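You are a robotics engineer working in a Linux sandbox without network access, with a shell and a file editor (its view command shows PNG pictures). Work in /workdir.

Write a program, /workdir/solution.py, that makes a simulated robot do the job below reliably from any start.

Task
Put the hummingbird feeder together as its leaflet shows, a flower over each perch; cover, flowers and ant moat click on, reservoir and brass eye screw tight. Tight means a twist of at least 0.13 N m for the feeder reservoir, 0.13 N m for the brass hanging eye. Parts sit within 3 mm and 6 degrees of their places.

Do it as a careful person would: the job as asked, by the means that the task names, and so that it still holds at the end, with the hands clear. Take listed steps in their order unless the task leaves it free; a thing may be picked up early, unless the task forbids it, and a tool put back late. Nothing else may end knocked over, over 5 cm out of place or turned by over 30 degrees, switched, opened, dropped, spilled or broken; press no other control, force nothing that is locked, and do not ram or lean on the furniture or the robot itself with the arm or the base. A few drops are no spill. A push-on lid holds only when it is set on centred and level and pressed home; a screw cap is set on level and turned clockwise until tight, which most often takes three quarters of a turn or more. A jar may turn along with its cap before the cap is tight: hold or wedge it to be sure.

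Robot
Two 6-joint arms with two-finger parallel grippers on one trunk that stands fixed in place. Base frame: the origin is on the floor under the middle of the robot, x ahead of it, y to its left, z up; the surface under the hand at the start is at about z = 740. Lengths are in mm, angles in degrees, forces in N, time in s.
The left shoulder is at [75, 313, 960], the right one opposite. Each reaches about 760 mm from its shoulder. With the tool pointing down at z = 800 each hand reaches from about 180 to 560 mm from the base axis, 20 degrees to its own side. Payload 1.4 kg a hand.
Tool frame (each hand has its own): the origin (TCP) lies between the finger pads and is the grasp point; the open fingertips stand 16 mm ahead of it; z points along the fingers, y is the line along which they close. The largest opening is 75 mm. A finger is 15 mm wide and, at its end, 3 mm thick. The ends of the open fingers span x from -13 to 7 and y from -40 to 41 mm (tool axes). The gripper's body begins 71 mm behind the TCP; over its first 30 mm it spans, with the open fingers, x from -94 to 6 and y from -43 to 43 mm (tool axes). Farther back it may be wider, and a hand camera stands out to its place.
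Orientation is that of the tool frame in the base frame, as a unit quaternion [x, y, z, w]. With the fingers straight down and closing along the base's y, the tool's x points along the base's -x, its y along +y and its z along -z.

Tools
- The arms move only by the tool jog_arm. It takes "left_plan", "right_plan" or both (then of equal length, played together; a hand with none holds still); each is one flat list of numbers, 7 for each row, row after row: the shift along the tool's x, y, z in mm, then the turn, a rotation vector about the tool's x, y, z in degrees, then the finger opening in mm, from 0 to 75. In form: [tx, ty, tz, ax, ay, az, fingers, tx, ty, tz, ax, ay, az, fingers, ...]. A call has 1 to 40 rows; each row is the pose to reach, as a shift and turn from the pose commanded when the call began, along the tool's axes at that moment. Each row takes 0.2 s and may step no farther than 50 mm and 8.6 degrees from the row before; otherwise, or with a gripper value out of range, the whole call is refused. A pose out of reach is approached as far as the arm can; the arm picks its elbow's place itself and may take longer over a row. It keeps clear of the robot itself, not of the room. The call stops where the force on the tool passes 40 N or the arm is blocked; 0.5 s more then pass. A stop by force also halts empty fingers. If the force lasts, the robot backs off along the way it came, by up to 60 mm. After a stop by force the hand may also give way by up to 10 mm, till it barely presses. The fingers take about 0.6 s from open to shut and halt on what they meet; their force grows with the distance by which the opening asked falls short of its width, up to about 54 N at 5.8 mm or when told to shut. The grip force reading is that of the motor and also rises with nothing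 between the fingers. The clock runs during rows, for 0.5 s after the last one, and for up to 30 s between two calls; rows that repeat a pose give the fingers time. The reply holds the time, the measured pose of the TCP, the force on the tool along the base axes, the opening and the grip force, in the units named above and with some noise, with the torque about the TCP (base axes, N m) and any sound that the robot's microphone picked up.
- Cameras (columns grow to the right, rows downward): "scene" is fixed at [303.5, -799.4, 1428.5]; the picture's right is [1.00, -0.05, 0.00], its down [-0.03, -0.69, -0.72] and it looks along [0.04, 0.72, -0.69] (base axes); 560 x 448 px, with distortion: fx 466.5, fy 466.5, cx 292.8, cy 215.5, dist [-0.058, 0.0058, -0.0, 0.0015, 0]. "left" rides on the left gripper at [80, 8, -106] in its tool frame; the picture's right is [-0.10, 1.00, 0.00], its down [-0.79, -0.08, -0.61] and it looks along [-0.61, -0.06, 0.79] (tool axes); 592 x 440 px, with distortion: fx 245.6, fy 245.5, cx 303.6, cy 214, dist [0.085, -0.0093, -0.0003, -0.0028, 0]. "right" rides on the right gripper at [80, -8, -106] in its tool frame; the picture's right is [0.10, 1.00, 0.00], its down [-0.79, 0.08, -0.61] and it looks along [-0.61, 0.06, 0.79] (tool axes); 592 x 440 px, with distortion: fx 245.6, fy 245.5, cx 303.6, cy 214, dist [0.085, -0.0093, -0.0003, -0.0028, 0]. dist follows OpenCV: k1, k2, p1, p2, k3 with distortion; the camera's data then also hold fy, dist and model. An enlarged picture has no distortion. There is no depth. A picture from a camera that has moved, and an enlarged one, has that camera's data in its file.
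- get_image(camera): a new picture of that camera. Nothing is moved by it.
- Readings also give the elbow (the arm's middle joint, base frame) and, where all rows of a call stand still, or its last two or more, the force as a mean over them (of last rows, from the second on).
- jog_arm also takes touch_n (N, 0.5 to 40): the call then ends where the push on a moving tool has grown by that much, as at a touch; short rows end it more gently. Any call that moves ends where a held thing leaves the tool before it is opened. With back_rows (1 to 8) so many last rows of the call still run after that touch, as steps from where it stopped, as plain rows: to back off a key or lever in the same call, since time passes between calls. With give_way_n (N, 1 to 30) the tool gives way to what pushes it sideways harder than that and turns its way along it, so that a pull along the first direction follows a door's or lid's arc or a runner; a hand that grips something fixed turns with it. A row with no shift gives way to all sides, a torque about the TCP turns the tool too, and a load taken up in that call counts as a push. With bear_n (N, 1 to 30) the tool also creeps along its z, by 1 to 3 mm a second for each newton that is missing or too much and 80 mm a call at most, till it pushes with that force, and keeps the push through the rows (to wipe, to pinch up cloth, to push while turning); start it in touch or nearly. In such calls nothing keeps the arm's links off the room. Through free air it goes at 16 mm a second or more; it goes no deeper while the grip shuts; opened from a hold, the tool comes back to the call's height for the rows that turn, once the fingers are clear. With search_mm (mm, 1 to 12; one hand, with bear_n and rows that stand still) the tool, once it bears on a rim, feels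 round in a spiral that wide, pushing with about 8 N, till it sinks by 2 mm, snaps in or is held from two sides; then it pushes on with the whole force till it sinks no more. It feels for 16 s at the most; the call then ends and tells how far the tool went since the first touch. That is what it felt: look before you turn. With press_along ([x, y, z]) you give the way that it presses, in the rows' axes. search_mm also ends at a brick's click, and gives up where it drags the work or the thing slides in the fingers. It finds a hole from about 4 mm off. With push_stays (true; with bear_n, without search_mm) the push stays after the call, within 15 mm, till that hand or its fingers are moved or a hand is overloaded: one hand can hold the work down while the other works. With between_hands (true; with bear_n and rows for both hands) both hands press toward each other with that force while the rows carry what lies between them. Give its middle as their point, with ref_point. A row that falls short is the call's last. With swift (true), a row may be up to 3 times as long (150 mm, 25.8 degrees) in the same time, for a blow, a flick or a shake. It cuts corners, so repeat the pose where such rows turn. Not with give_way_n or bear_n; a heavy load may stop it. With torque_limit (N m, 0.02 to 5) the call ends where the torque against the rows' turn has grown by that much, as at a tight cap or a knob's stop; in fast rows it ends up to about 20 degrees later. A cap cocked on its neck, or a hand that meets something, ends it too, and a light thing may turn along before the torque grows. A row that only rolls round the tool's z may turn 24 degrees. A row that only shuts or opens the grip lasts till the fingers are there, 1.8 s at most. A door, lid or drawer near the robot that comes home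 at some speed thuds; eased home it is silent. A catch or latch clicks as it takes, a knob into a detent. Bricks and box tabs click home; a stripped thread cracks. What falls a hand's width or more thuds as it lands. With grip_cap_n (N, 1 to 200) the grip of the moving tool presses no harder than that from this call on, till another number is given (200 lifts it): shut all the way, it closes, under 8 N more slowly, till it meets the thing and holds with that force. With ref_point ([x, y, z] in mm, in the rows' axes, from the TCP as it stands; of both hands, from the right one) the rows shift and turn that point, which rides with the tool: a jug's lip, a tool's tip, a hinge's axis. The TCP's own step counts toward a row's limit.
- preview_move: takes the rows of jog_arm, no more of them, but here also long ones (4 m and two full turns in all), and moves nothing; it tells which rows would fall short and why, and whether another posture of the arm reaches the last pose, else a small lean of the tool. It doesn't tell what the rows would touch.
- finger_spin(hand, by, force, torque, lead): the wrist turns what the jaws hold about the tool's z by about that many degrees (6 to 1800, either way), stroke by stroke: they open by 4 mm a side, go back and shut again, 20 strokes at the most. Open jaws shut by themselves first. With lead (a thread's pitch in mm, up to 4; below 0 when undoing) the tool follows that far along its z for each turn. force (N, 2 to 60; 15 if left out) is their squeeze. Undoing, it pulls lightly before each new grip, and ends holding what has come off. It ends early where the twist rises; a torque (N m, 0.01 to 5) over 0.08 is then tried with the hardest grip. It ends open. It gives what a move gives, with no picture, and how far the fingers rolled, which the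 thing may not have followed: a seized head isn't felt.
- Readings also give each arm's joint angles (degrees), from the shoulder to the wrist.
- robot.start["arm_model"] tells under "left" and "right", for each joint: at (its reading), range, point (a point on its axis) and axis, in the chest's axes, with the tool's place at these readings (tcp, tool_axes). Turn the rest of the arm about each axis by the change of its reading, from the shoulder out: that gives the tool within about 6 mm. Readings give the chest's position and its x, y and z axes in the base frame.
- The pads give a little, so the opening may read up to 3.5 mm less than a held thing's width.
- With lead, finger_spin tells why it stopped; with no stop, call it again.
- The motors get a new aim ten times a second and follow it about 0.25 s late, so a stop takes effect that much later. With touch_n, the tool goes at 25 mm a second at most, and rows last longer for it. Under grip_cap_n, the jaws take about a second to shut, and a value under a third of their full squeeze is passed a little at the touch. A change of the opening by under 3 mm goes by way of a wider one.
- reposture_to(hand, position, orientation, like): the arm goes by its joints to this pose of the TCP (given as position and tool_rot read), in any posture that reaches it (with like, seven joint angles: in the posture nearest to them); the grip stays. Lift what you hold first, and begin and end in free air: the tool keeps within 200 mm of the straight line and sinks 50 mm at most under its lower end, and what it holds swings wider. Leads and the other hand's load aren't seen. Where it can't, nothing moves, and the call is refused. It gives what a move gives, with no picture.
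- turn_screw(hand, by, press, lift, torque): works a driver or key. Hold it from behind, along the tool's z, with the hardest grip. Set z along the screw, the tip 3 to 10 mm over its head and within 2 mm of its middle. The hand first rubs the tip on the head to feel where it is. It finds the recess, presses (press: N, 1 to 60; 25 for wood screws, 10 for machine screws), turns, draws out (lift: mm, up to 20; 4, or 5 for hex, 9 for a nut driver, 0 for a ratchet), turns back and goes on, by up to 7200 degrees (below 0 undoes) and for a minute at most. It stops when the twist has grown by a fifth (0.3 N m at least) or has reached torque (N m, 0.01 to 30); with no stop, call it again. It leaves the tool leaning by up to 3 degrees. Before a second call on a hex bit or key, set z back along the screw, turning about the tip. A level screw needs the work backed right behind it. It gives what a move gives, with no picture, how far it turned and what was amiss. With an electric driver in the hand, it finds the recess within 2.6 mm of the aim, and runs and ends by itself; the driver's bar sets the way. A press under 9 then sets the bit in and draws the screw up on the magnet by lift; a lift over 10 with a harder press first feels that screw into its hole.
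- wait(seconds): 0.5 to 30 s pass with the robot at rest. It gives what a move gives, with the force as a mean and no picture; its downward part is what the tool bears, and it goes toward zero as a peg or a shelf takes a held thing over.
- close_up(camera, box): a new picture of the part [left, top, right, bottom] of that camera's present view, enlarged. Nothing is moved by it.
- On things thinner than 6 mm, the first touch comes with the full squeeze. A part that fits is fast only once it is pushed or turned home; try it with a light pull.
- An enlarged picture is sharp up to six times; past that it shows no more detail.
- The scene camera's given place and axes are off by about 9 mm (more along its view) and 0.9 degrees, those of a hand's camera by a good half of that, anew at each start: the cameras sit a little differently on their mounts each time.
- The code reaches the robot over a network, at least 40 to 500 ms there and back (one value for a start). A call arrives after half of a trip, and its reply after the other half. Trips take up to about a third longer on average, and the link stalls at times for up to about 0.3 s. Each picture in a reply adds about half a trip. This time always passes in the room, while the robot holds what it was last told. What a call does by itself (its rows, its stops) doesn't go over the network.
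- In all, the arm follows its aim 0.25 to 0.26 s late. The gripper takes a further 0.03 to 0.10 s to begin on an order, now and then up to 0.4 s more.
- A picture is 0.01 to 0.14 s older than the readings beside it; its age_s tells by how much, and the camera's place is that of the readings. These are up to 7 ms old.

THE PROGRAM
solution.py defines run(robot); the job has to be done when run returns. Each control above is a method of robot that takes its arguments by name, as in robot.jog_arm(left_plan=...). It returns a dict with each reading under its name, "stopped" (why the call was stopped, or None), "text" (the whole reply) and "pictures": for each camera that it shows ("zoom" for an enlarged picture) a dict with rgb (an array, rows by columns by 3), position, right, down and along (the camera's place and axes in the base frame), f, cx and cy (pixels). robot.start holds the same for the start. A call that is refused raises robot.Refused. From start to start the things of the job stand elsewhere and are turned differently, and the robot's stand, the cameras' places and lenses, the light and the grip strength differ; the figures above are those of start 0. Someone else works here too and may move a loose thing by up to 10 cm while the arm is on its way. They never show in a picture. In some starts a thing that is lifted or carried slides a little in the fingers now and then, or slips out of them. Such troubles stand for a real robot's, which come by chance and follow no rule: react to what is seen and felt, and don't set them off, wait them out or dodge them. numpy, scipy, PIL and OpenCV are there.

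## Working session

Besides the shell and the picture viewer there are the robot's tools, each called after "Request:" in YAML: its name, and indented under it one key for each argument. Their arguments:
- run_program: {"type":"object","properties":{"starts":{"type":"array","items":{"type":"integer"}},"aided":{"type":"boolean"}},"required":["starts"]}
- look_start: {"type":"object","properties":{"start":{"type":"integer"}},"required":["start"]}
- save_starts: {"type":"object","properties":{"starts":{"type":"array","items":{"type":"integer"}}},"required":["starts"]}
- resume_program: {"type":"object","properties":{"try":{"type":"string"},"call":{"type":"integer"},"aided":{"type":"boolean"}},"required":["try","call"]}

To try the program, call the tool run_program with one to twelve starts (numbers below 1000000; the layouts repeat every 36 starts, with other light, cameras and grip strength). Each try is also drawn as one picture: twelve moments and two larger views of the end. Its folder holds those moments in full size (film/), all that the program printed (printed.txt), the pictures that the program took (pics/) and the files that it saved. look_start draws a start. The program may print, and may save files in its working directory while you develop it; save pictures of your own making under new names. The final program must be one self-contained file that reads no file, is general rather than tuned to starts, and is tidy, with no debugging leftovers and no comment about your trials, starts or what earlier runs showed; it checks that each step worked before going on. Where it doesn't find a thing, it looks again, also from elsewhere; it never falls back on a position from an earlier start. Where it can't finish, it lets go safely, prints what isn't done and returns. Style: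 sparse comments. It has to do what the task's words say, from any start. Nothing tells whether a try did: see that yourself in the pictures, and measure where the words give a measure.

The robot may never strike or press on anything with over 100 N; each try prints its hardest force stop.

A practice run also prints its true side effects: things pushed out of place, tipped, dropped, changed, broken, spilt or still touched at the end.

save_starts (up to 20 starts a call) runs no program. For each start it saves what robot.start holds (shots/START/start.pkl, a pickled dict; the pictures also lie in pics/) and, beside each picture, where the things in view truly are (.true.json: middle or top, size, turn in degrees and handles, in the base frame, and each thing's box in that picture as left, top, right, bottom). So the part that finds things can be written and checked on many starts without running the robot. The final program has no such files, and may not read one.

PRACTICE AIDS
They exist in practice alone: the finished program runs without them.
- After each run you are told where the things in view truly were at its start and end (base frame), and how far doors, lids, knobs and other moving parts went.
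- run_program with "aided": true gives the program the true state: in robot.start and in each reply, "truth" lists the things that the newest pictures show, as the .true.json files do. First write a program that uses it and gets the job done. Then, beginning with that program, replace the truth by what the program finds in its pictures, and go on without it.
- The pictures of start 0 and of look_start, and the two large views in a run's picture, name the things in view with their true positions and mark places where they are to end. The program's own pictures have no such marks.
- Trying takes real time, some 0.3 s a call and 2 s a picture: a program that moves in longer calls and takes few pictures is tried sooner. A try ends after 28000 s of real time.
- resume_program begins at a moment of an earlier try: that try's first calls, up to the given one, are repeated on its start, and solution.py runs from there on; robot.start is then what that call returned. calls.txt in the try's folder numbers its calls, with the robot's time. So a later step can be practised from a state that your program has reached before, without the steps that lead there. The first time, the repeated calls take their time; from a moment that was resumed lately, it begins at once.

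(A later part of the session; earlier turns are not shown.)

```bash
cd /workdir; cat src/j_cell.py src/k_hands.py
```

```text
# ---------------------------------------------------------------- looking

# The places of the tool from which an arm surveys its half of the table: x, y and lean.
SURVEY = ((400, 300, 5), (260, 440, 0), (500, 440, 20), (500, 170, 20), (260, 150, 0))


class Cell:
    """The robot and what it knows of the things on the table."""

    def __init__(self, robot):
        self.robot = robot
        self.arms = [Arm(self.call, hand, robot.start) for hand in HANDS]
        self.base, self.table = Thing("base", pose(p=(0, 0, -TABLE))), None
        self.things = [Thing("robot", pose(p=(0, 0, TABLE))), self.base]
        self.stays, self.blanks, self.tried, self.working = [], [], [], None
        self.snaps = self.popped = self.surveys = 0

    def loose(self, *kinds):
        return [thing for thing in self.things if thing.kind in kinds and thing.parent is None]

    def fitted(self, *kinds):
        return [thing for thing in self.things if thing.kind in kinds and thing.parent is not None]

    def call(self, name, **arguments):
        try:
            reply = getattr(self.robot, name)(**arguments)
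        except self.robot.Refused as refusal:
            raise Refusal("%s was refused: %s" % (name, refusal))
        DEV.log(name, arguments, reply)  # dev
        for sound in re.findall("snap|pop", str(reply.get("heard"))):
            change = 1 if sound == "snap" else -1
            self.snaps, self.popped = self.snaps + change, max(self.popped - change, 0)
        for arm in self.arms if "left_position" in reply else ():
            arm.read(reply)
            if arm.load is not None and arm.width < min(arm.held_width - 2.5, 0.7 * arm.held_width):
                part, arm.load, arm.lost = arm.load, None, True
                part.put(raised(part.T, TABLE - part.T[2, 3]))
                raise Trouble("the %s slipped out of the fingers" % part.kind)
        return reply

    def travel(self, arm, T, opening=75):
        """Takes an arm to a pose through free air, once the other is out of the way, its empty fingers no wider than this."""
        if self.working not in (None, arm):
            self.park(self.working)
        self.working = arm
        goal, spare = arm.angles(T)
        if spare < 1.5:
            arm.failures.append(T)
            raise Blocked("out of the %s arm's reach" % arm.hand)
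        if opening < arm.opening - 3:
            arm.grip(opening)
        for q in route(arm, goal, self.things):
            arm.jump(q)

    def park(self, arm):
        options = [(k, arm, [pose(DOWN, (x, y * arm.side, 990))]) for k, (x, y) in enumerate(((280, 480), (190, 560)))]
        self.travel(arm, easiest(options, 75, self.things, 25)[1][0])
        self.working = None

    def visit(self, arms, point, distance, turn=0.0):
        """Brings a camera to rest at a distance from a point."""
        arm, T = viewpoint(arms, point, distance, self.things, turn)
        self.travel(arm, T)
        arm.rest(3, 75)
        return arm

    def close_up(self, arm, thing, spare):
        """An enlarged picture of a part, with the other parts nearby noted as hiding it."""
        view = arm.close_up(apply(thing.T, thing.shape.shell), spare)
        self.screen(view, thing)
        return view

    def others(self, thing):
        """All things but this one; the base and its cover count as one."""
        return [other for other in self.things if other is not thing
                and not ({thing.kind, other.kind} == {"base", "cover"} and thing.root is other.root)]

    def screen(self, view, thing):
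        for other in self.others(thing):
            if other.shape and norm(other.middle - thing.middle) < 230:
                view.hide(other.shape, other.T, 1.5)

    def sight(self, arm, thing, reach=4.0):
        """Corrects the place of a part that is about where it is believed to be; otherwise looks around for it."""
        view = self.close_up(arm, thing, 8 + reach)
        found = fit([view], thing.shape, first_guess(view, thing.shape, thing.T), reach, (8, 8, 3, 1.5, 1.5, 8))
        DEV.fit(view, thing.shape, thing.T, found, thing.kind)  # dev
        if found.score > (0.68 if thing is self.base else 0.6):
            self.note(view, thing, found)
        elif thing is not self.base or found.shown > 0.05 or not self.fitted("moat"):
            try:
                return self.locate(arm, thing, 45)
            except Trouble:
                if thing is not self.base or found.shown > 0.35 or found.score < 0.25:
                    raise
        return view

    def track(self, arm):
        """Follows the base if it has slid a little since it was last seen. Tells whether it could."""
        base = self.base
        view = self.close_up(arm, base, 11)
        seen = base.T @ base.bias
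        found = fit([view], base.shape, seen, 3, (4, 4, 0.02, 0.02, 0.02, 4))
        DEV.fit(view, base.shape, seen, found, "track")  # dev
        if found.score > 0.62:
            base.put(found.T @ inv(base.bias))
        return found.score > 0.62

    def base_fits(self, view, spare):
        """Fits of the base by the colours of all that is on it, with their worth."""
        base = self.base
        members = [(part.shape, inv(base.T) @ part.T) for part in [base] + self.fitted("perch", "flower", "moat")]
        T = best_cover(view, members, base.T, spare)
        fits = [fit([view], base.shape, T, reach, (12, 12, 18, 5, 5, 10), 9) for reach in (3, 10)]
        DEV.say("  guess base", gap(base.T, T), [round(found.score, 2) for found in fits])  # dev
        return [(found.score * min(1, found.shown / 0.25) + 0.45, found) for found in fits]

    def part_fits(self, view, thing, spare):
        """Fits of a part to its edges nearby and to the patches of its colour, with their worth."""
        shape, valid = thing.shape, unhidden(view, self.things)
        rivals = [other for other in self.loose(*SHAPES) if alike(other, thing)]
        patches = blobs(view, shape.colour, unhidden(view, self.things, shape.colour))
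        valid = np.any([valid] + patches, 0)

        def is_own(T):
            return min(rivals, key=lambda other: norm(other.middle - apply(T, shape.middle))) is thing

        guesses, results = [], []
        for blob in patches:
            matches = match_blob(view, blob, valid, shape, rests_at(view, blob, thing.kind, self.things))
            by_rest = {round(T[2, 3]): (overlap, T) for overlap, T in matches[::-1] if overlap > 0.3}
            guesses += [(overlap, T) for overlap, T in by_rest.values() if is_own(T)]
        starts = [(T, 3 + shape.radius / 9) for _, T in sorted(guesses, key=lambda guess: -guess[0])[:5]]
        for T, reach in starts + [(best_edges(view, shape, thing.T, min(spare, 30)), 2.5)]:
            tilt = 8 if shape.radius < 35 else 4
            found = fit([view], shape, T, reach, (12, 12, 2 + shape.radius / 8, tilt, tilt, 10), 9)
            drawn = (view.silhouette(shape, found.T) > 0) & valid
            overlap = max([(drawn & blob).sum() / (drawn | blob).sum() for blob in patches] + [0.5 * (shape.colour == "clear")])
            low = lowest(shape, found.T)
            afloat = max(-low if self.is_propped(thing, found.T) else abs(low), 4) - 4
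            DEV.say("  guess", "z %.1f -> score %.2f overlap %.2f low %.1f" % (T[2, 3] - TABLE, found.score, overlap, low))  # dev
            if is_own(found.T):
                results.append((found.score * min(1, found.shown / 0.3) + overlap - afloat / 20, found))
        return results

    def is_propped(self, thing, T):
        """Whether a part at this pose may rest on something other than the table."""
        points = apply(T, thing.shape.shell)
        return any(other.distance(points).min() < 5 for other in self.others(thing) if other.kind != "robot")

    def locate(self, arm, thing, spare):
        """Finds anew how a loose part lies, within spare of where it is believed to be."""
        view = self.close_up(arm, thing, spare)
        results = self.base_fits(view, spare) if thing is self.base else self.part_fits(view, thing, spare)
        worth, found = max(results, key=lambda result: result[0], default=(0, Fit(thing.T)))
        DEV.fit(view, thing.shape, thing.T, found, "locate " + thing.kind)  # dev
        if worth < 1.05:
            raise Trouble("the %s is not where it was" % thing.kind)
        if thing.kind == "cover":
            found.T = turned_to_holes(view, found.T)
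        found.T = nearest_turn(thing.kind, found.T, thing.T)
        thing.stay = thing.stay if self.table is None else None
        self.note(view, thing, found)
        return view

    def note(self, view, thing, found):
        """Takes a fit as a part's place and, if it stands level, learns the arm's errors from it."""
        level = thing.kind != "perch" and found.T[2, 2] > 0.975
        if level and thing.kind in ("base", "cover", "moat") and found.score > 0.75 and found.shown > 0.4:
            if thing.stay is None:
                thing.stay = Stay(thing.kind, found.T)
                self.stays = self.stays[:1] + self.stays[1:][-14:] + [thing.stay]
            thing.stay.add(view, found)
            calibrate(self.arms, self.stays, 3 if self.table is None else 1)
            before, view.T = view.T, view.arm.camera(view.bent)
            found.T = view.T @ inv(before) @ found.T
        rest = levelled(found.T) if level else found.T
        low = lowest(thing.shape, rest)
        on_table = thing is self.base or abs(low) < 4 and not (low > 0 and self.is_propped(thing, rest))
        thing.put(found.blend(raised(rest, -low), (99, 99, 0.6 if on_table else 99, *[0.25 if level else 9] * 2, 99)))
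        thing.examined, thing.bias = True, inv(thing.T) @ found.T

    def examine(self, thing):
        """Goes to look at a loose part and at those right beside it."""
        for _ in range(3):
            expected, turn = thing.middle, (0, -50, 50)[(self.surveys - 1 + thing.looks) % 3]
            self.blanks.append(Thing(thing.kind, thing.T))
            arm = self.visit(self.arms, expected, 150 + 1.2 * thing.shape.radius, turn)
            self.locate(arm, thing, 40)
            self.blanks.pop()
            if norm(thing.middle - expected) < 25:
                break
        for other in self.loose(*SHAPES):
            if not other.examined and thing.distance(other.middle) < other.shape.radius + 30:
                with contextlib.suppress(Trouble):
                    self.locate(arm, other, 25)
        return arm

    def tour(self):
        """Pictures of the whole table; each tour takes them from other places than the last."""
        views, aside = [], (0, 1, -1)[self.surveys % 3]
        self.surveys += 1
        for arm in sorted(self.arms, key=lambda arm: arm is not self.working):
            for x, y, lean in SURVEY:
                T = pose(rot_y(-lean) @ rot_z(25 * aside) @ DOWN, (x, y * arm.side - 35 * aside, 980))
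                if room([T], 75, self.things) > 20 and arm.angles(T)[1] > 2:
                    self.travel(arm, T)
                    arm.rest(2, 75)
                    if arm.mount is arm.given_mount:
                        find_mount(arm)
                    views.append(arm.picture())
        return views

    def find_base(self, views):
        base, guesses = self.base, [(1, self.base.T)] * (self.table is not None)
        for view in views:
            valid = unhidden(view, self.loose("leaflet"))
            for blob in blobs(view, "red", valid):
                for overlap, T in match_blob(view, blob, valid, base.shape, resting_poses("base"))[:1]:
                    if overlap > (0.3 if self.fitted("cover") else 0.45):
                        found = fit([view], base.shape, T, 14, (25, 25, 25, 6, 6, 10))
                        guesses.append((overlap * found.score ** 2 * found.shown ** 0.5, T))
        DEV.say("base guesses", [(round(w, 2), T[:2, 3].round()) for w, T in sorted(guesses, key=lambda g: -g[0])])  # dev
        for _, T in sorted(guesses, key=lambda guess: -guess[0])[:4]:
            base.put(nearest_turn("base", T, base.T))
            base.stay = None
            with contextlib.suppress(Trouble):
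                arm = self.visit(self.arms, base.middle, 300)
                self.locate(arm, base, 50)
                return arm
        raise Trouble("the base is not to be seen")

    def tune(self):
        """Learns the errors of both arms by looking at the base from several sides."""
        for arm in sorted(self.arms, key=lambda arm: arm is not self.working):
            for distance, turn in ((240, 80), (240, -80), (320, 20), (210, 0)):
                with contextlib.suppress(Trouble):
                    self.locate(self.visit([arm], self.base.middle, distance, turn), self.base, 40)
            DEV.say("errors", arm.hand, arm.errors)  # dev

    def find_loose(self, views, kinds, table, earlier):
        """Replaces the loose parts of these kinds, and the furniture, by what the views show or was seen earlier."""
        self.things = [thing for thing in self.things if thing.kind == "robot" or thing.root is self.base] + table.things
        found = detect(views, kinds, self.things, table)
        for old in earlier:
            same = [entry for entry in found if alike(entry[1], old) and norm(entry[1].middle - old.middle) < 22]
            found = [entry for entry in found if entry not in same]
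            found.append((0.06 + sum(weight for weight, _ in same), Thing(old.kind, old.T)))
        for kind in kinds:
            ranked = [(weight * 0.3 ** sum(blank.kind == kind and norm(blank.middle - thing.middle) < 25
                                           for blank in self.blanks), thing) for weight, thing in found if thing.kind == kind]
            ranked.sort(key=lambda entry: -entry[0])
            DEV.say("found", kind, [(round(w, 2), t.middle.round()) for w, t in ranked[:COUNTS[kind] + 1]])  # dev
            self.things += [thing for _, thing in ranked[:COUNTS[kind] - len(self.fitted(kind))]]

    def survey(self):
        """Finds everything anew."""
        if self.surveys == 0:
            for arm in self.arms:
                arm.balance = colour_balance(arm.lens)
                self.park(arm)
        views, earlier = self.tour(), [part for part in self.loose(*ORDER) if part.examined]
        self.find_loose(views, ["reservoir"], Table(views), earlier)
        arm = self.find_base(views)
        if self.table is None:
            self.tune()
        else:
            self.audit(arm)
        for view in views:
            view.T = view.arm.camera(view.bent)
        self.table = Table(views)
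        self.find_loose(views, [kind for kind in ORDER if len(self.fitted(kind)) < COUNTS[kind]], self.table, earlier)
        DEV.survey(self)  # dev

    def shows(self, view, part):
        """Whether a part is seen at its place; None if that is hidden or unclear. A perch askew is noted for pressing."""
        view.unhide()
        self.screen(view, part)
        shown, share = presence(view, part.shape, part.T, view.open)
        if part.kind == "reservoir" or part.kind == "perch" and share > 0.2:
            found = fit([view], part.shape, first_guess(view, part.shape, part.T), 3, (3, 3, 3, 3, 3, 3))
            DEV.fit(view, part.shape, part.T, found, "seated " + part.kind)  # dev
            shown, share = found.shown / 2, found.score - 0.12
            if part.kind == "perch" and found.shown > 0.3 and (found.score < 0.85 or gap(part.T, found.T)[2] > 4.2):
                part.firm = part.pressed
        DEV.say("  shows", part.kind, "%.2f %.2f" % (shown, share))  # dev
        return None if shown < 0.15 or 0.35 < share < 0.5 else bool(share > 0.4)

    def audit(self, arm):
        """Looks which seats of the feeder are taken, and corrects what is believed. Firm parts get a second chance."""
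        self.sight(arm, self.base, 8)
        view = arm.close_up(apply(self.base.T, np.vstack([circle(110, 20), circle(30, 225)])))
        for kind in ORDER[1:]:
            for parent, seat in itertools.product([self.base] if kind == "perch" else self.fitted(SEATS[kind][0]),
                                                  SEATS[kind][1]):
                known = [part for part in self.fitted(kind) if norm((part.pose - seat)[:2, 3]) < 9]
                part = known[0] if known else Thing(kind, seat)
                part.parent = parent
                covered_up = any(other.parent is part for other in self.things) or kind == "gasket" and self.fitted("reservoir")
                seen = None if covered_up else self.shows(view, part)
                if seen and not known:
                    part.firm = kind == "gasket"
                    self.things.append(part)
                part.misses = 0 if seen else part.misses + (seen is False)
                if known and part.misses > part.firm:
                    self.things.remove(part)

    def turn_of(self, view, parts):
        """How far a ring of parts on the feeder is turned from where it is believed to be."""
        T, ring = self.base.T, joined([(part.shape, inv(self.base.T) @ part.T) for part in parts])
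        found = fit([view], ring, best_cover(view, [(ring, np.eye(4))], T, 5), 2, (3, 3, 1, 0.5, 0.5, 4))
        DEV.fit(view, ring, T, found, "ring " + parts[0].kind)  # dev
        return gap(T, found.T)[5]

    def measure_cover(self, arm):
        """Finds how far the cover is turned on the base, by its flowers and the perches or else by its holes."""
        cover, flowers = self.fitted("cover")[0], self.fitted("flower")
        view = self.sight(arm, self.base)
        view.unhide()
        if flowers:
            view = arm.close_up(apply(self.base.T, circle(110, 20)))
            for part in self.fitted("reservoir", "moat"):
                view.hide(part.shape, part.T, 1.5)
            turn = self.turn_of(view, flowers)
            view.hide(cover.shape, cover.T, 1.0)
            turn -= self.turn_of(view, self.fitted("perch"))
        else:
            found = fit([view], cover.shape, turned_to_holes(view, cover.T), 1.5, (0.3, 0.3, 0.3, 0.2, 0.2, 2))
            DEV.fit(view, cover.shape, cover.T, found, "holes")  # dev
            turn = gap(cover.T, found.T)[5]
        self.seat_cover(cover, wrap(heading(cover.pose[:, 0]) + turn, 90))
        DEV.say("cover turn %.1f" % heading(cover.pose[:, 0]))  # dev
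        return heading(cover.pose[:, 0])

    def seat_cover(self, cover, turn):
        cover.parent, cover.hand, cover.pose = self.base, None, pose(rot_z(turn), SEATS["cover"][1][0][:3, 3])
        self.base.shape = joined([(SHAPES["base"], np.eye(4)), (cover.shape, cover.pose)])
# ---------------------------------------------------------------- handling

# By how much a part may turn about its own axis as the fingers close on it.
TWISTS = {"base": (8, 16, 28), "flower": (10, 25), "perch": (15, 30, 60)}


class Hands(Cell):
    """Taking, carrying and setting down."""

    def check_hold(self, arm):
        """Finds how the load sits in the fingers, also if it has slid or swung."""
        part = arm.load
        view = self.close_up(arm, part, 14)
        view.T = arm.eye
        slack = (2, 1, 1.5, 2, 4, 2)
        best = fit([view], part.shape, first_guess(view, part.shape, part.pose), 3, slack)
        if best.score < 0.68:
            down = unit(-arm.T[2, :3] * (1, 0, 1))
            starts = [shifted(part.pose, by * down) for by in (-9, -4.5, 4.5, 9, 13.5, 18)]
            starts += [shifted(part.pose, by * np.cross(down, (0, 1, 0))) for by in (-5, 5)]
            starts += [pose(rot_y(turn)) @ part.pose for turn in (-36, -24, -12, 12, 24, 36)]
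            starts += [part.pose @ pose(rot_z(side * turn)) for turn in TWISTS.get(part.kind, ()) for side in (-1, 1)]
            other = max((fit([view], part.shape, first_guess(view, part.shape, T), 4, slack) for T in starts),
                        key=lambda found: found.score)
            DEV.say("  hold %.2f, other %.2f" % (best.score, other.score), gap(part.pose, other.T))  # dev
            best = other if other.score > max(best.score + 0.15, 0.62) else best
        if part.kind == "cover":
            best.T = turned_to_holes(view, best.T)
        DEV.fit(view, part.shape, part.pose, best, "held " + part.kind)  # dev
        if best.score > 0.52:
            part.pose = best.T
        return best.score > 0.52

    def take(self, part, plan):
        """From just behind a grasp, closes on a part and lifts it."""
        arm, grasp = plan.arm, plan.grasp
        stand_off = np.clip(22 - apply(inv(grasp.T), part.shape.shell)[:, 2].min(), 12, 45)
        at, part.source = part.T @ grasp.T, part.T
        arm.failures.append(at)
        arm.glide(backed(at, stand_off), rest=1)
        arm.settle(backed(at, stand_off), 2.0, tries=2)
        self.sight(arm, part)
        if norm(gap(at, part.T @ grasp.T)) > 8:
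            self.withdraw(arm)
            return False
        at = part.T @ grasp.T
        arm.glide(at, 8)
        if arm.settle(at, 1.2, tries=4, rise=1.0) > 4.5:
            DEV.say("did not arrive", gap(arm.T, at))  # dev
            part.examined = False
            self.withdraw(arm)
            return False
        DEV.say("at grasp", gap(arm.T, at))  # dev
        DEV.fit(self.close_up(arm, part, 14), part.shape, part.T, Fit(part.T), "at", True)  # dev
        arm.grip(0)
        DEV.say("gripped %.1f of %.1f" % (arm.width, grasp.width))  # dev
        part.examined, part.stay = False, None
        if abs(arm.width + 0.8 - grasp.width) > 3.5 or arm.width < 1.5:
            arm.grip(plan.opening)
            self.withdraw(arm)
            return False
        part.put(part.T, hand=arm)
        part.pose[1, 3] -= apply(part.pose, grasp.T[:3, 3])[1]
        arm.load, arm.held_width = part, arm.width
        arm.glide(self.above(arm, arm.T, 45), 15, rest=1)
        if self.check_hold(arm):
            arm.failures.pop()
            return True
        arm.glide(raised(at, 4), 8, rest=1)
        self.let_go(arm, 14)
        self.withdraw(arm)
        return False

    def above(self, arm, T, height):
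        """The pose raised by as much of a height as the arm can reach."""
        poses = np.array([raised(T, by) for by in np.linspace(height, 0, 9)])
        return poses[np.argmax(arm.angles(poses)[1] > 3)]

    def withdraw(self, arm):
        arm.glide(way_out(arm, arm.T, max(arm.width, 0), self.things), 15, rest=1)

    def let_go(self, arm, extra=10):
        """Opens the fingers, with no push left in the arm."""
        part = arm.load
        arm.push(0, (0, 0, 0), 2)
        if part is not None:
            part.put(part.T)
        arm.load = None
        arm.grip(arm.width + extra)

    def set_down(self, arm, goal):
        part = arm.load
        self.travel(arm, self.above(arm, goal @ inv(part.pose), 35))
        arm.rest(2)
        self.check_hold(arm)
        there = goal @ inv(part.pose)
        arm.glide(raised(there, 6), 10, rest=1)
        arm.settle(raised(there, 6), 2.0, tries=2)
        arm.glide(raised(arm.T, there[2, 3] - arm.T[2, 3] - 2), 2.5, rest=1)
        DEV.say("set down", part.kind, goal[:2, 3].round(), gap(goal, part.T), arm.force)  # dev
        self.let_go(arm, 14)
        part.examined, part.stay = False, None
        self.withdraw(arm)

    def stops(self, part, every_rest=False, taboo=()):
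        taboo = list(taboo) + [self.base.T] * (part is not self.base)
        return stopovers(part, free_spots(self.table, part, self.things, taboo), every_rest)

    def plan(self, part, goals):
        """The next move that brings a part toward one of its goals, and the stops if it ends at one."""
        best, via = choose(self.arms, part, goals, self.things), None
        for every_rest in (False, True):
            if best is None or best.cost > DETOUR + 2 and not every_rest:
                stops, falls = self.stops(part, every_rest)
                costs = remaining_costs(self.arms, part, stops, falls, goals, self.things)
                detour = choose(self.arms, part, stops, self.things, costs, best.cost if best else np.inf)
                if detour is not None:
                    best, via = detour, (stops, 2 * costs)
        if best is None:
            raise Stuck("no way was found to take the %s" % part.kind)
        DEV.plan(part, best, via)  # dev
        return best, via

    def fetch(self, part, goals):
        """Takes a part, by way of the table if need be. Returns the arm and the goal that it is held for."""
        for _ in range(7):
            if not part.examined:
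                self.examine(part)
            plan, via = self.plan(part, goals)
            arm, planned = plan.arm, part.T
            try:
                self.travel(arm, backed(planned @ plan.grasp.T, 55), plan.opening)
            except Blocked:
                arm.failures.append(backed(planned @ plan.grasp.T, 40))
                continue
            arm.rest(3, plan.opening)
            self.sight(arm, part)
            change = gap(planned @ plan.grasp.T, part.T @ plan.grasp.T)
            if norm(change[:3]) > 12 or norm(change[3:]) > 15 or strain(arm, (part.T @ plan.grasp.T)[None]) == np.inf:
                continue
            if self.take(part, plan):
                goal = None if via else best_goal(arm, goals, self.things)
                if goal is not None:
                    return arm, goal
                self.set_aside(arm, via)
            else:
                part.looks += 1
        raise Trouble("the %s could not be taken" % part.kind)

    def set_aside(self, arm, via=None):
        """Sets the load down on the table, at one of the stops given if it can."""
        part = arm.load
        goal = None
        for drop in (0, 4) * bool(via):
            goal = best_goal(arm, raised(via[0], drop), self.things, via[1]) if goal is None else goal
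        for drop, every_rest in itertools.product((0, 4, 9), (False, True)):
            if goal is None:
                stops = raised(self.stops(part, every_rest)[0], drop)
                goal = best_goal(arm, stops, self.things, norm(stops[:, :3, 3] - part.middle, axis=1) / 150)
        self.set_down(arm, raised(part.source, 4) if goal is None else goal)

    def move_base(self, period, cost_of, unease=0.0):
        """Brings the base to the place that costs least, clearing that first.

        Its turn there matters up to a period. To stay costs unease more.
        """
        base = self.base
        if cost_of(base.T[None])[0] + unease < DETOUR + 2:
            return
        places = work_places(self.table, base, self.things, range(0, period, max(15, period // 12)))
        costs = cost_of(np.array([T for T, _, _ in places])) + [crowding for _, crowding, _ in places]
        costs[0] += unease
        for k in np.argsort(costs)[:25]:
            T, _, blocking = places[k]
            if k == 0 or costs[k] == np.inf:
                break
            goals = np.array([T @ pose(rot_z(a)) for a in range(0, 360, period)])
            if choose(self.arms, base, goals, [thing for thing in self.things if thing not in blocking], 0.0):
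                DEV.say("move base", T[:2, 3], "%.1f for %.1f" % (costs[k], costs[0]), [b.kind for b in blocking])  # dev
                for part in blocking:
                    self.set_down(*self.fetch(part, self.stops(part, taboo=[T])[0]))
                self.set_down(*self.fetch(base, goals))
                self.examine(base)
                return
        DEV.say("base stays %.1f" % costs[0])  # dev
```

```bash
cd /workdir; cat src/i_plan.py
```

```text
# ---------------------------------------------------------------- room and reach

# The balls (x, y, z, radius) of the hand that come nearest to the robot's trunk.
CORNERS = np.array([(89, 0, -119, 31)] + [(x, y, -78, 23) for x in (-5, -89) for y in (-36, 36)])


@functools.lru_cache(None)
def hand_balls(width):
    """Balls (x, y, z, radius) that fill the hand, in the tool's frame."""
    balls = []
    for z in (15.5, 12, 6, 0, -7, -14, -23, -32, -42, -52):
        back = np.interp(-z, (-16, -13, 14, 38, 62), (-6.4, -9.5, -32, -58, -100))
        thick = np.interp(-z, (-16, 14, 38, 62), (1.7, 6.5, 17, 27))
        spare = np.interp(-z, (-6, 14, 52), (0.3, 1.5, 5))
        xs = np.linspace(back, 4.5 if z > 14 else 7, int((7 - back) / (6 + spare * 2)) + 2)
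        balls += [(x, side * (width / 2 + y), z, spare) for x in xs for y in (2 * spare, thick) for side in (-1, 1)]
    reach = max(32, width / 2 + 16)
    balls += [(x, y, -78, 23) for x in range(-5, -95, -21) for y in np.linspace(-reach, reach, 5)]
    balls += [(-44, 0, z, 44) for z in range(-115, -200, -27)] + [(-105, 0, -180, 58)]
    balls += [(x, 0, -122, 15) for x in range(0, 70, 16)] + [(89, 0, -119, 31)]
    return np.array(balls)


def carried(poses, points):
    """Points of one frame at each of its poses."""
    return points @ poses[..., :3, :3].swapaxes(-1, -2) + poses[..., None, :3, 3]


def clearance(points, radii, things):
    """How far balls keep from the table and from things; more than 30 mm is not told apart."""
    points, radii = points.reshape(-1, 3), np.broadcast_to(radii, points.shape[:-1]).ravel()
    least = min((points[:, 2] - radii).min() - TABLE, 30)
    low, high = (points - radii[:, None]).min(0), (points + radii[:, None]).max(0)
    for thing in things:
        at, extent = thing.T[:3, 3], EXTENTS[thing.kind] + 30
        if ((at > low - extent) & (at < high + extent)).all():
            near = norm(points - at, axis=1) < extent + radii
            least = (thing.distance(points[near]) - radii[near]).min(initial=least)
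    return least


def room(poses, width, things):
    balls = hand_balls(round(width))
    return clearance(carried(np.array(poses), balls[:, :3]), balls[:, 3], things)


def tightness(spare, least=0.8):
    return 3 * np.exp(-spare / 2) + 8 * max(0.8 - spare, 0) if spare > least else np.inf


def backed(T, by):
    return T @ pose(p=(0, 0, -by))


def strain(arm, T):
    """What it costs an arm to work at poses T; infinite where it can't."""
    cost = np.full(T.shape[:-2], np.inf)
    fair = (T[..., 2, 2] < -0.3) & (norm(T[..., :3, 3] - arm.shoulder, axis=-1) < 790)
    T = T[fair]
    (q, spare), lean = arm.angles(T), np.degrees(np.arccos(np.minimum(-T[:, 2, 2], 1)))
    near = (T[:, 0, 3] < 350) & (spare > 4)
    corners = carried(forward(arm.hand, q[near])[0], CORNERS[:, :3]) - UP * TABLE
    spare[near] *= (SOLIDS["robot"][0].distance(corners) > CORNERS[:, 3]).all(1)
    effort = (lean / 22) ** 2 + 2 * (lean / 48) ** 4 + np.clip(-arm.side * T[:, 1, 3] - 60, 0, None) / 40
    effort += np.clip(58 - q[:, 2], 0, None) ** 2 / 200
    for failure in arm.failures:
        effort += 5 * np.exp(-np.sum(((T - failure) / (0.55, 0.55, 0.55, 30)) ** 2, (1, 2)))
    cost[fair] = np.where(spare > 4, effort + 3 * np.exp(np.minimum(4 - spare, 0) / 7), np.inf)
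    return cost


def working_strain(arm, T, lift):
    """The strain at poses T and on the way down to them."""
    cost = strain(arm, T)
    fair = np.isfinite(cost)
    cost[fair] = np.maximum(cost[fair], np.maximum(strain(arm, raised(T[fair], lift)), strain(arm, backed(T[fair], lift))))
    return cost


def easiest(options, width, things, need):
    """Of (cost, arm, poses) options, the cheapest arm and poses at which the hand has the room it needs."""
    for cost, arm, poses in sorted(options, key=lambda option: option[0]):
        if np.isfinite(cost) and room(poses, width, things) > need:
            return arm, poses
    raise Stuck("no hand can get there")


def viewpoint(arms, point, distance, things, turn=0.0):
    """An arm and a pose from which it sees a point above its fingers, turned about as wished round its line of sight."""
    ways, options = list(itertools.product((1, 1.35), range(-30, 61, 10), range(-120, 121, 30))), []
    for arm in arms:
        poses = np.array([pose(rot_z(heading(point - arm.shoulder)) @ rot_y(-lean) @ rot_z(yaw) @ DOWN, point)
                          @ pose(p=-arm.eye[:3, 3] - far * distance * rot_y(-16)[:, 2]) for far, lean, yaw in ways])
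        options += [(cost + ((yaw - turn) / 35) ** 2 + 15 * (far - 1) + (lean < 0), arm, [T])
                    for cost, T, (far, lean, yaw) in zip(strain(arm, poses), poses, ways)]
    arm, (T,) = easiest(options, 75, things, 25)
    return arm, T


def way_out(arm, T, width, things):
    """A pose in free air to which the hand has a straight way from T."""
    def worth(step):
        way = np.array([shifted(T, step * share) for share in (0.2, 0.4, 0.6, 0.8, 1)])
        if arm.angles(way)[1].min() < 2.5:
            return -np.inf
        return 3 * min(room(way, width, things), here - 0.5, 3) + min(room(way[-1:], width, things), 12)

    here, steps = room([T], width, things), [-T[:3, 2] * 55, UP * 55, -T[:3, 2] * 35, UP * 35]
    steps += [UP * rise + unit(T[:3, 0] * (1, 1, 0)) * level for level, rise in ((45, 30), (-45, 30), (70, 8), (-70, 8))]
    return shifted(T, max(steps + [np.zeros(3)], key=worth))


def route(arm, goal, things):
    """Joint angles to pass on the way to a goal so that nothing is touched, the goal included."""
    balls = hand_balls(round(max(arm.opening, arm.width)))
    for thing in things:
        if thing.root is arm.load:
            shell = apply(inv(arm.T) @ thing.T, thing.shape.shell[::len(thing.shape.shell) // 50 + 1])
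            balls = np.vstack([balls, np.pad(shell, ((0, 0), (0, 1)))])
    things = [thing for thing in things if thing.root is not arm.load]

    def least(q):
        T, _, places = forward(arm.hand, q + arm.errors[:6])
        shares = np.linspace(0, 1, 4)[:, None]
        forearm = apply(arm.stand, places[:, 2:3] * shares + places[:, 3:4] * (1 - shares))
        return min(clearance(carried(arm.stand @ T, balls[:, :3]), balls[:, 3], things), clearance(forearm, 52, things))

    def margin(a, b):
        """The room on a leg, beyond what its ends allow for."""
        q = np.linspace(a, b, int(np.abs(b - a)[:4].max() / 2.5 + np.abs(b - a).max() / 10) + 3)
        return least(q[1:-1]) - min(22, ends - 3)

    def over(q, by):
        """Joint angles with the tool higher, and drawn in as far as that takes."""
        T = arm.tool(q)
        inward = unit((arm.shoulder - T[:3, 3]) * (1, 1, 0))
        for back in range(0, 200, 15):
            higher, spare = arm.angles(shifted(T, UP * by + inward * back))
            if spare > 4:
                return higher
        return q

    ends, best = least(np.array([arm.q, goal])), (-np.inf, [goal])
    for rises in ((0, 0), (0, 45), (45, 0), (45, 45), (100, 0), (0, 100), (100, 100), (160, 45), (45, 160), (170, 170)):
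        stops = [over(q, by) for q, by in zip((arm.q, goal), rises) if by] + [goal]
        spare = min(margin(a, b) for a, b in zip([arm.q] + stops, stops))
        if spare > best[0]:
            best = spare, stops
        if spare > 0:
            break
    DEV.route(arm, best[0], ends, len(best[1]))  # dev
    return best[1]


# ---------------------------------------------------------------- grasps

Grasp = collections.namedtuple("Grasp", "T lean width cost")
ROUGH = 2.5
Plan = collections.namedtuple("Plan", "cost arm grasp opening goal")
DETOUR = 9.0


@functools.lru_cache(None)
def grasps(kind):
    """All ways to hold a kind of part, as the tool's pose in the part's frame."""
    around, ends = range(0, 360, 15), (0, 180)
    # Per hold: where the pads meet the part, its width there, the depths in the fingers, and a cost.
    holds = {
        "base": [(pose(rot_z(a)) @ pose(rot_z(b), (0, 57.4, 21)) @ pose(p=(-6, 0, 0)), 3.2, (6,), 0)
                 for a in around for b in ends],
        "cover": [(pose(rot_z(a), (0, 0, 25)), 42, (7, 11), 0) for a in around],
        "perch": [(pose(rot_z(a), (x, 0, 7)), 14, (12, 15), x * x / 50) for a in ends for x in (1, 4.5, 7.5)]
                 + [(pose(rot_z(a + 90), (0, y, 10.5)), 14, (13, 16), ROUGH) for a in ends for y in (-3, 3)]
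                 + [(pose(rot_y(-23) @ rot_z(a), (-0.5, 0, 9)), 17.3, (13,), 2 * ROUGH) for a in range(0, 360, 30) if a % 90]
                 + [(pose(rot_z(a + 90), (15.5, 0, 6)), 45, (10, 13), ROUGH) for a in ends],
        "flower": [(pose(rot_z(a), (0, 0, 20)), 27, (8, 11), 0) for a in around],
        "gasket": [(pose(rot_z(a), (0, 0, 4)), 29, (14, 15), 0) for a in around],
        "reservoir": [(pose(rot_z(a), (0, 0, 95)), 56, (0,), 0) for a in around],
        "moat": [(pose(rot_z(a), (0, 0, 32)), 53, (2, 8), 0) for a in around],
        "eye": [(pose(rot_z(a), (0, 0, 26)), 28.3 if a % 180 else 4.7, (9, 5), 0) for a in range(0, 360, 90)],
    }[kind]
    steepest = {"base": 50, "cover": 50, "gasket": 50, "perch": 170}.get(kind, 120)
    found, alone = [], [Thing(kind, pose(p=(0, 0, 2 * TABLE)))]
    for (frame, width, depths, cost), lean in itertools.product(holds, range(-steepest, steepest + 1, 10)):
        for k, depth in enumerate(depths):
            T = frame @ pose(DOWN @ rot_y(lean)) @ pose(p=(-np.interp(lean, (-30, 0, 30), (1.5, -1, -3)), 0, -depth))
            if room([alone[0].T @ T], min(width + 10, 75), alone) > 0.8:
                found.append(Grasp(T, lean, width, cost + 0.7 * k))
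    return found


def blindness(kind, grasp):
    """What it costs that the camera sees a part's seat at a low angle, or a perch's from across the cover."""
    camera = apply(grasp.T, (80, 0, -106)) - UP * grasp.T[2, 3] / 2
    return (max(angle_between(camera, UP) - (38 if kind == "perch" and camera[0] < 0 else 48), 0) / 8) ** 2


def grasps_of(thing, things):
    """A base with its cover on is held by the cover's collar."""
    for other in things:
        if other.kind == "cover" and other.parent is thing:
            return [grasp._replace(T=other.pose @ grasp.T) for grasp in grasps("cover")]
    return grasps(thing.kind)


def off_table(poses, options):
    """Whether the hand keeps off the table, for each grasp and each pose of the part."""
    lowest = np.zeros((len(options), len(poses)))
    for i, grasp in enumerate(options):
        balls = hand_balls(round(grasp.width + 9))
        lowest[i] = (poses[:, 2] @ grasp.T @ np.c_[balls[:, :3], np.ones(len(balls))].T - balls[:, 3]).min(1)
    return lowest > TABLE + 0.8


def holding_strain(arm, poses, options, lift, fair=True):
    """The strain for each grasp and each pose of the part."""
    i, j = np.nonzero(np.broadcast_to(fair, (len(options), len(poses))))
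    cost = np.full((len(options), len(poses)), np.inf)
    cost[i, j] = working_strain(arm, poses[j] @ np.array([grasp.T for grasp in options])[i], lift)
    return cost


def take_room(thing, grasp, things):
    """The room that the hand has to take a part, and the opening for it."""
    way = [backed(thing.T @ grasp.T, by) for by in (0, 15, 35, 55)]
    best = (-np.inf, 0)
    for extra in (22, 14, 9):
        opening = min(grasp.width + extra, 75)
        best = max(best, (min(room(way, opening, things), extra / 3), opening))
        if best[0] > 2.5:
            break
    return best


def place_room(goal, grasp, things):
    there = goal @ grasp.T
    return room([there, raised(there, 14), backed(there, 25)], min(grasp.width + 6, 75), things)


def choose(arms, thing, goals, things, extra=None, limit=np.inf):
    """The cheapest plan to take a part straight to a goal, or None. Goals that cost extra are places on the table."""
    options, ranked = grasps_of(thing, things), []
    weight = 1.5 if extra is None else 0.5
    if extra is None:
        options = [grasp for grasp in options if grasp.cost < ROUGH]
        extra = np.array([[blindness(thing.kind, grasp)] for grasp in options])
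    others = [other for other in things if other.root is not thing]
    fair = off_table(thing.T[None], options)
    for arm in arms:
        take = holding_strain(arm, thing.T[None], options, 55, fair)[:, 0] + [grasp.cost for grasp in options]
        total = take[:, None] + weight * holding_strain(arm, goals, options, 25, take[:, None] < limit) + extra
        ranked += [(total[i, j], arm, i, j) for i in np.flatnonzero(take < limit) for j in np.argsort(total[i])[:6]]
    takes, best = functools.lru_cache(None)(lambda i: take_room(thing, options[i], things)), None
    for cost, arm, i, j in sorted(ranked, key=lambda entry: entry[0])[:1500]:
        if cost >= limit:
            break
        spare, opening = takes(i)
        cost += tightness(spare, -3.5)
        if cost < limit:
            cost += tightness(place_room(goals[j], options[i], others))
        if cost < limit:
            best, limit = Plan(cost, arm, options[i], opening, goals[j]), cost
    return best


def best_goal(arm, goals, things, extra=0.0):
    """The goal to which an arm best takes its load as it is now held, or None."""
    grasp = Grasp(inv(arm.load.pose), 0, arm.width + 1, 0)
    others = [other for other in things if other.root is not arm.load]
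    costs = holding_strain(arm, goals, [grasp], 25)[0] + extra
    ranked = [(costs[j] + 3 * np.exp(-spare / 2), j) for j in np.argsort(costs)[:40] if np.isfinite(costs[j])
              for spare in [place_room(goals[j], grasp, others)] if spare > -0.5]
    if not ranked: DEV.say("no goal", np.sort(costs)[:3], [round(place_room(goals[j], grasp, others), 1) for j in np.argsort(costs)[:3]])  # dev
    return goals[min(ranked)[1]] if ranked else None


def stopovers(thing, spots, every_rest=False):
    """Poses in which a part may be let go on the table, and for each the index of the one that it then falls into."""
    rests = RESTS[thing.kind][:1] + [levelled(thing.T)[:3, :3].T @ thing.T[:3, :3]] * bool(thing.T[2, 2] < 0.85)
    if every_rest:
        rests += RESTS[thing.kind][1:]
    stable = len(rests)
    if thing.kind == "perch":
        rests += [rot_x(roll) @ rot_y(pitch) for roll in (-18, 0, 18) for pitch in (0, 23) if roll or not pitch]
    poses = [shifted(resting(thing.kind, rest, yaw), (x, y, 0)) for rest in rests for x, y in spots for yaw in range(0, 360, 30)]
    index, each = np.arange(len(poses)), max(12 * len(spots), 1)
    return np.array(poses).reshape(-1, 4, 4), np.where(index < stable * each, index, index % each)


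def remaining_costs(arms, thing, stops, falls, goals, things):
    """What it would still cost to bring a part from each stop to a goal, by way of other stops if need be."""
    options, finishes, eases = grasps_of(thing, things), [], []
    others = [other for other in things if other.root is not thing]
    fair = off_table(stops, options)
    for arm in arms:
        costs = 1.5 * holding_strain(arm, goals, options, 25)
        costs += [[blindness(thing.kind, grasp)] for grasp in options]
        finishes.append([row.min() + tightness(place_room(goals[row.argmin()], grasp, others))
                         if row.min() < 30 and grasp.cost < ROUGH else np.inf for row, grasp in zip(costs, options)])
        eases.append(holding_strain(arm, stops, options, 55, fair) + [[grasp.cost] for grasp in options])
    ease = np.vstack(eases)
    direct, value = ease + np.concatenate(finishes)[:, None], np.full(len(stops), np.inf)
    for k in np.unique(falls):
        there = Thing(thing.kind, stops[k])
        for i in np.argsort(direct[:, k])[:4]:
            if direct[i, k] + 0.3 < value[k]:
                spare = take_room(there, options[i % len(options)], others + [there])[0]
                value[k] = min(value[k], direct[i, k] + tightness(spare))
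    value = value[falls]
    for _ in range(2):
        value = np.minimum(value, (ease + (0.5 * ease + value).min(1, keepdims=True, initial=np.inf) + DETOUR).min(0)[falls])
    return value + DETOUR


# ---------------------------------------------------------------- places on the table

def table_grid(table, xs, ys, margin):
    grid = np.array([(x, y, TABLE) for x in xs for y in ys], float)
    return grid[table.margin(grid) > margin]


def footroom(grid, thing):
    """How far points of the table are from a thing that stands on it."""
    return np.min([thing.distance(grid + UP * z) for z in (4, 12, 22, 40)], 0)


def free_spots(table, thing, things, taboo=()):
    """Some places, spread over the table, where a part can lie with room around it."""
    radius = norm((thing.shape.shell - thing.shape.middle)[:, :2], axis=1).max()
    grid = table_grid(table, range(230, 561, 15), range(-500, 501, 15), radius + 30)
    gaps = [footroom(grid, other) for other in things if other.root is not thing and other.kind != "robot"]
    gaps += [norm(grid - at[:3, 3], axis=1) - 125 for at in taboo]
    spare, spots = np.min(gaps, 0) - radius, set()
    for anchor in ((350, 0), (330, 130), (330, -130), (460, 60), (460, -60), (350, 300), (350, -300), thing.middle[:2]):
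        cost = norm(grid[:, :2] - anchor, axis=1) + 6 * np.clip(55 - spare, 0, None) + np.where(spare > 18, 0, np.inf)
        if np.isfinite(cost.min(initial=np.inf)):
            spots.add(tuple(grid[np.argmin(cost), :2]))
    return sorted(spots)


def remoteness(arm, points):
    """What it costs an arm that things lie at these points, up to what it costs to have them handed over."""
    return np.clip((norm(np.reshape(points, (-1, 3)) - arm.shoulder, axis=1) - 640) / 12, 0, DETOUR)


def screwing_costs(arms, poses, parts):
    """What it costs to fit these parts and turn the threaded ones with the feeder at these poses."""
    costs = []
    for arm in arms:
        r = norm((poses[:, :3, 3] - arm.shoulder)[:, :2], axis=1)
        fetching = remoteness(arm, [part.middle for part in parts]).sum()
        costs.append(np.where((r > 250) & (r < 412) & (poses[:, 0, 3] > 285), ((r - 340) / 45) ** 2 + fetching, np.inf))
    return np.min(costs, 0) + np.clip(315 - poses[:, 0, 3], 0, 30) / 6


def trimming_costs(arms, poses, parts, seats):
    """What it costs to fit these parts, the perches on these seats, with the base at these poses."""
    base, options = Thing("base", pose(p=(0, 0, TABLE))), {}
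    feeder = [base, Thing("cover", base.T @ SEATS["cover"][1][0])]
    for grasp in itertools.compress(grasps("perch"), off_table(resting_poses("perch")[:1], grasps("perch"))):
        if grasp.cost < ROUGH and place_room(base.T @ SEATS["perch"][1][0], grasp, feeder) > 1.5:
            options[grasp.lean, grasp.T[1, 1] > 0] = grasp
    goals = (poses[:, None] @ np.reshape(seats, (-1, 4, 4))).reshape(-1, 4, 4)
    perches = [part.middle for part in parts if part.kind == "perch"]
    blind = np.array([[blindness("perch", grasp)] for grasp in options.values()])
    total = np.min([(1.5 * holding_strain(arm, goals, list(options.values()), 25) + blind).min(0).clip(0, 2 * DETOUR)
                    + remoteness(arm, perches).sum() / max(len(perches), 1) for arm in arms], 0)
    total = total.reshape(len(poses), len(seats)).sum(1)
    for part in parts:
        if part.kind != "perch":
            total += np.min([2 * remoteness(arm, poses[:, :3, 3] - 60 * UP) + remoteness(arm, part.middle) for arm in arms], 0)
    return total


def work_places(table, base, things, yaws):
    """The base's own pose, then others on the table; for each, what its crowding costs and the parts in its way."""
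    grid = table_grid(table, range(290, 541, 25), range(-400, 401, 25), 88)
    others = [thing for thing in things if thing.root is not base and thing.kind != "robot"]
    gaps = np.array([footroom(grid, thing) for thing in others])
    movable = np.array([thing.kind in SHAPES for thing in others])[:, None]
    blocking = gaps < np.where(movable, 112, 100)
    crowding = np.where(blocking, np.where(movable, DETOUR + 3, np.inf), 3 * np.exp(np.minimum(112 - gaps, 12) / 14))
    places = [(base.T, 0.0, [])]
    for k in np.flatnonzero(crowding.sum(0) < 3 * DETOUR):
        cost = DETOUR + crowding[:, k].sum() + norm(grid[k] - base.T[:3, 3]) / 200
        places += [(pose(rot_z(yaw), grid[k]), cost, list(itertools.compress(others, blocking[:, k]))) for yaw in yaws]
    return places
```

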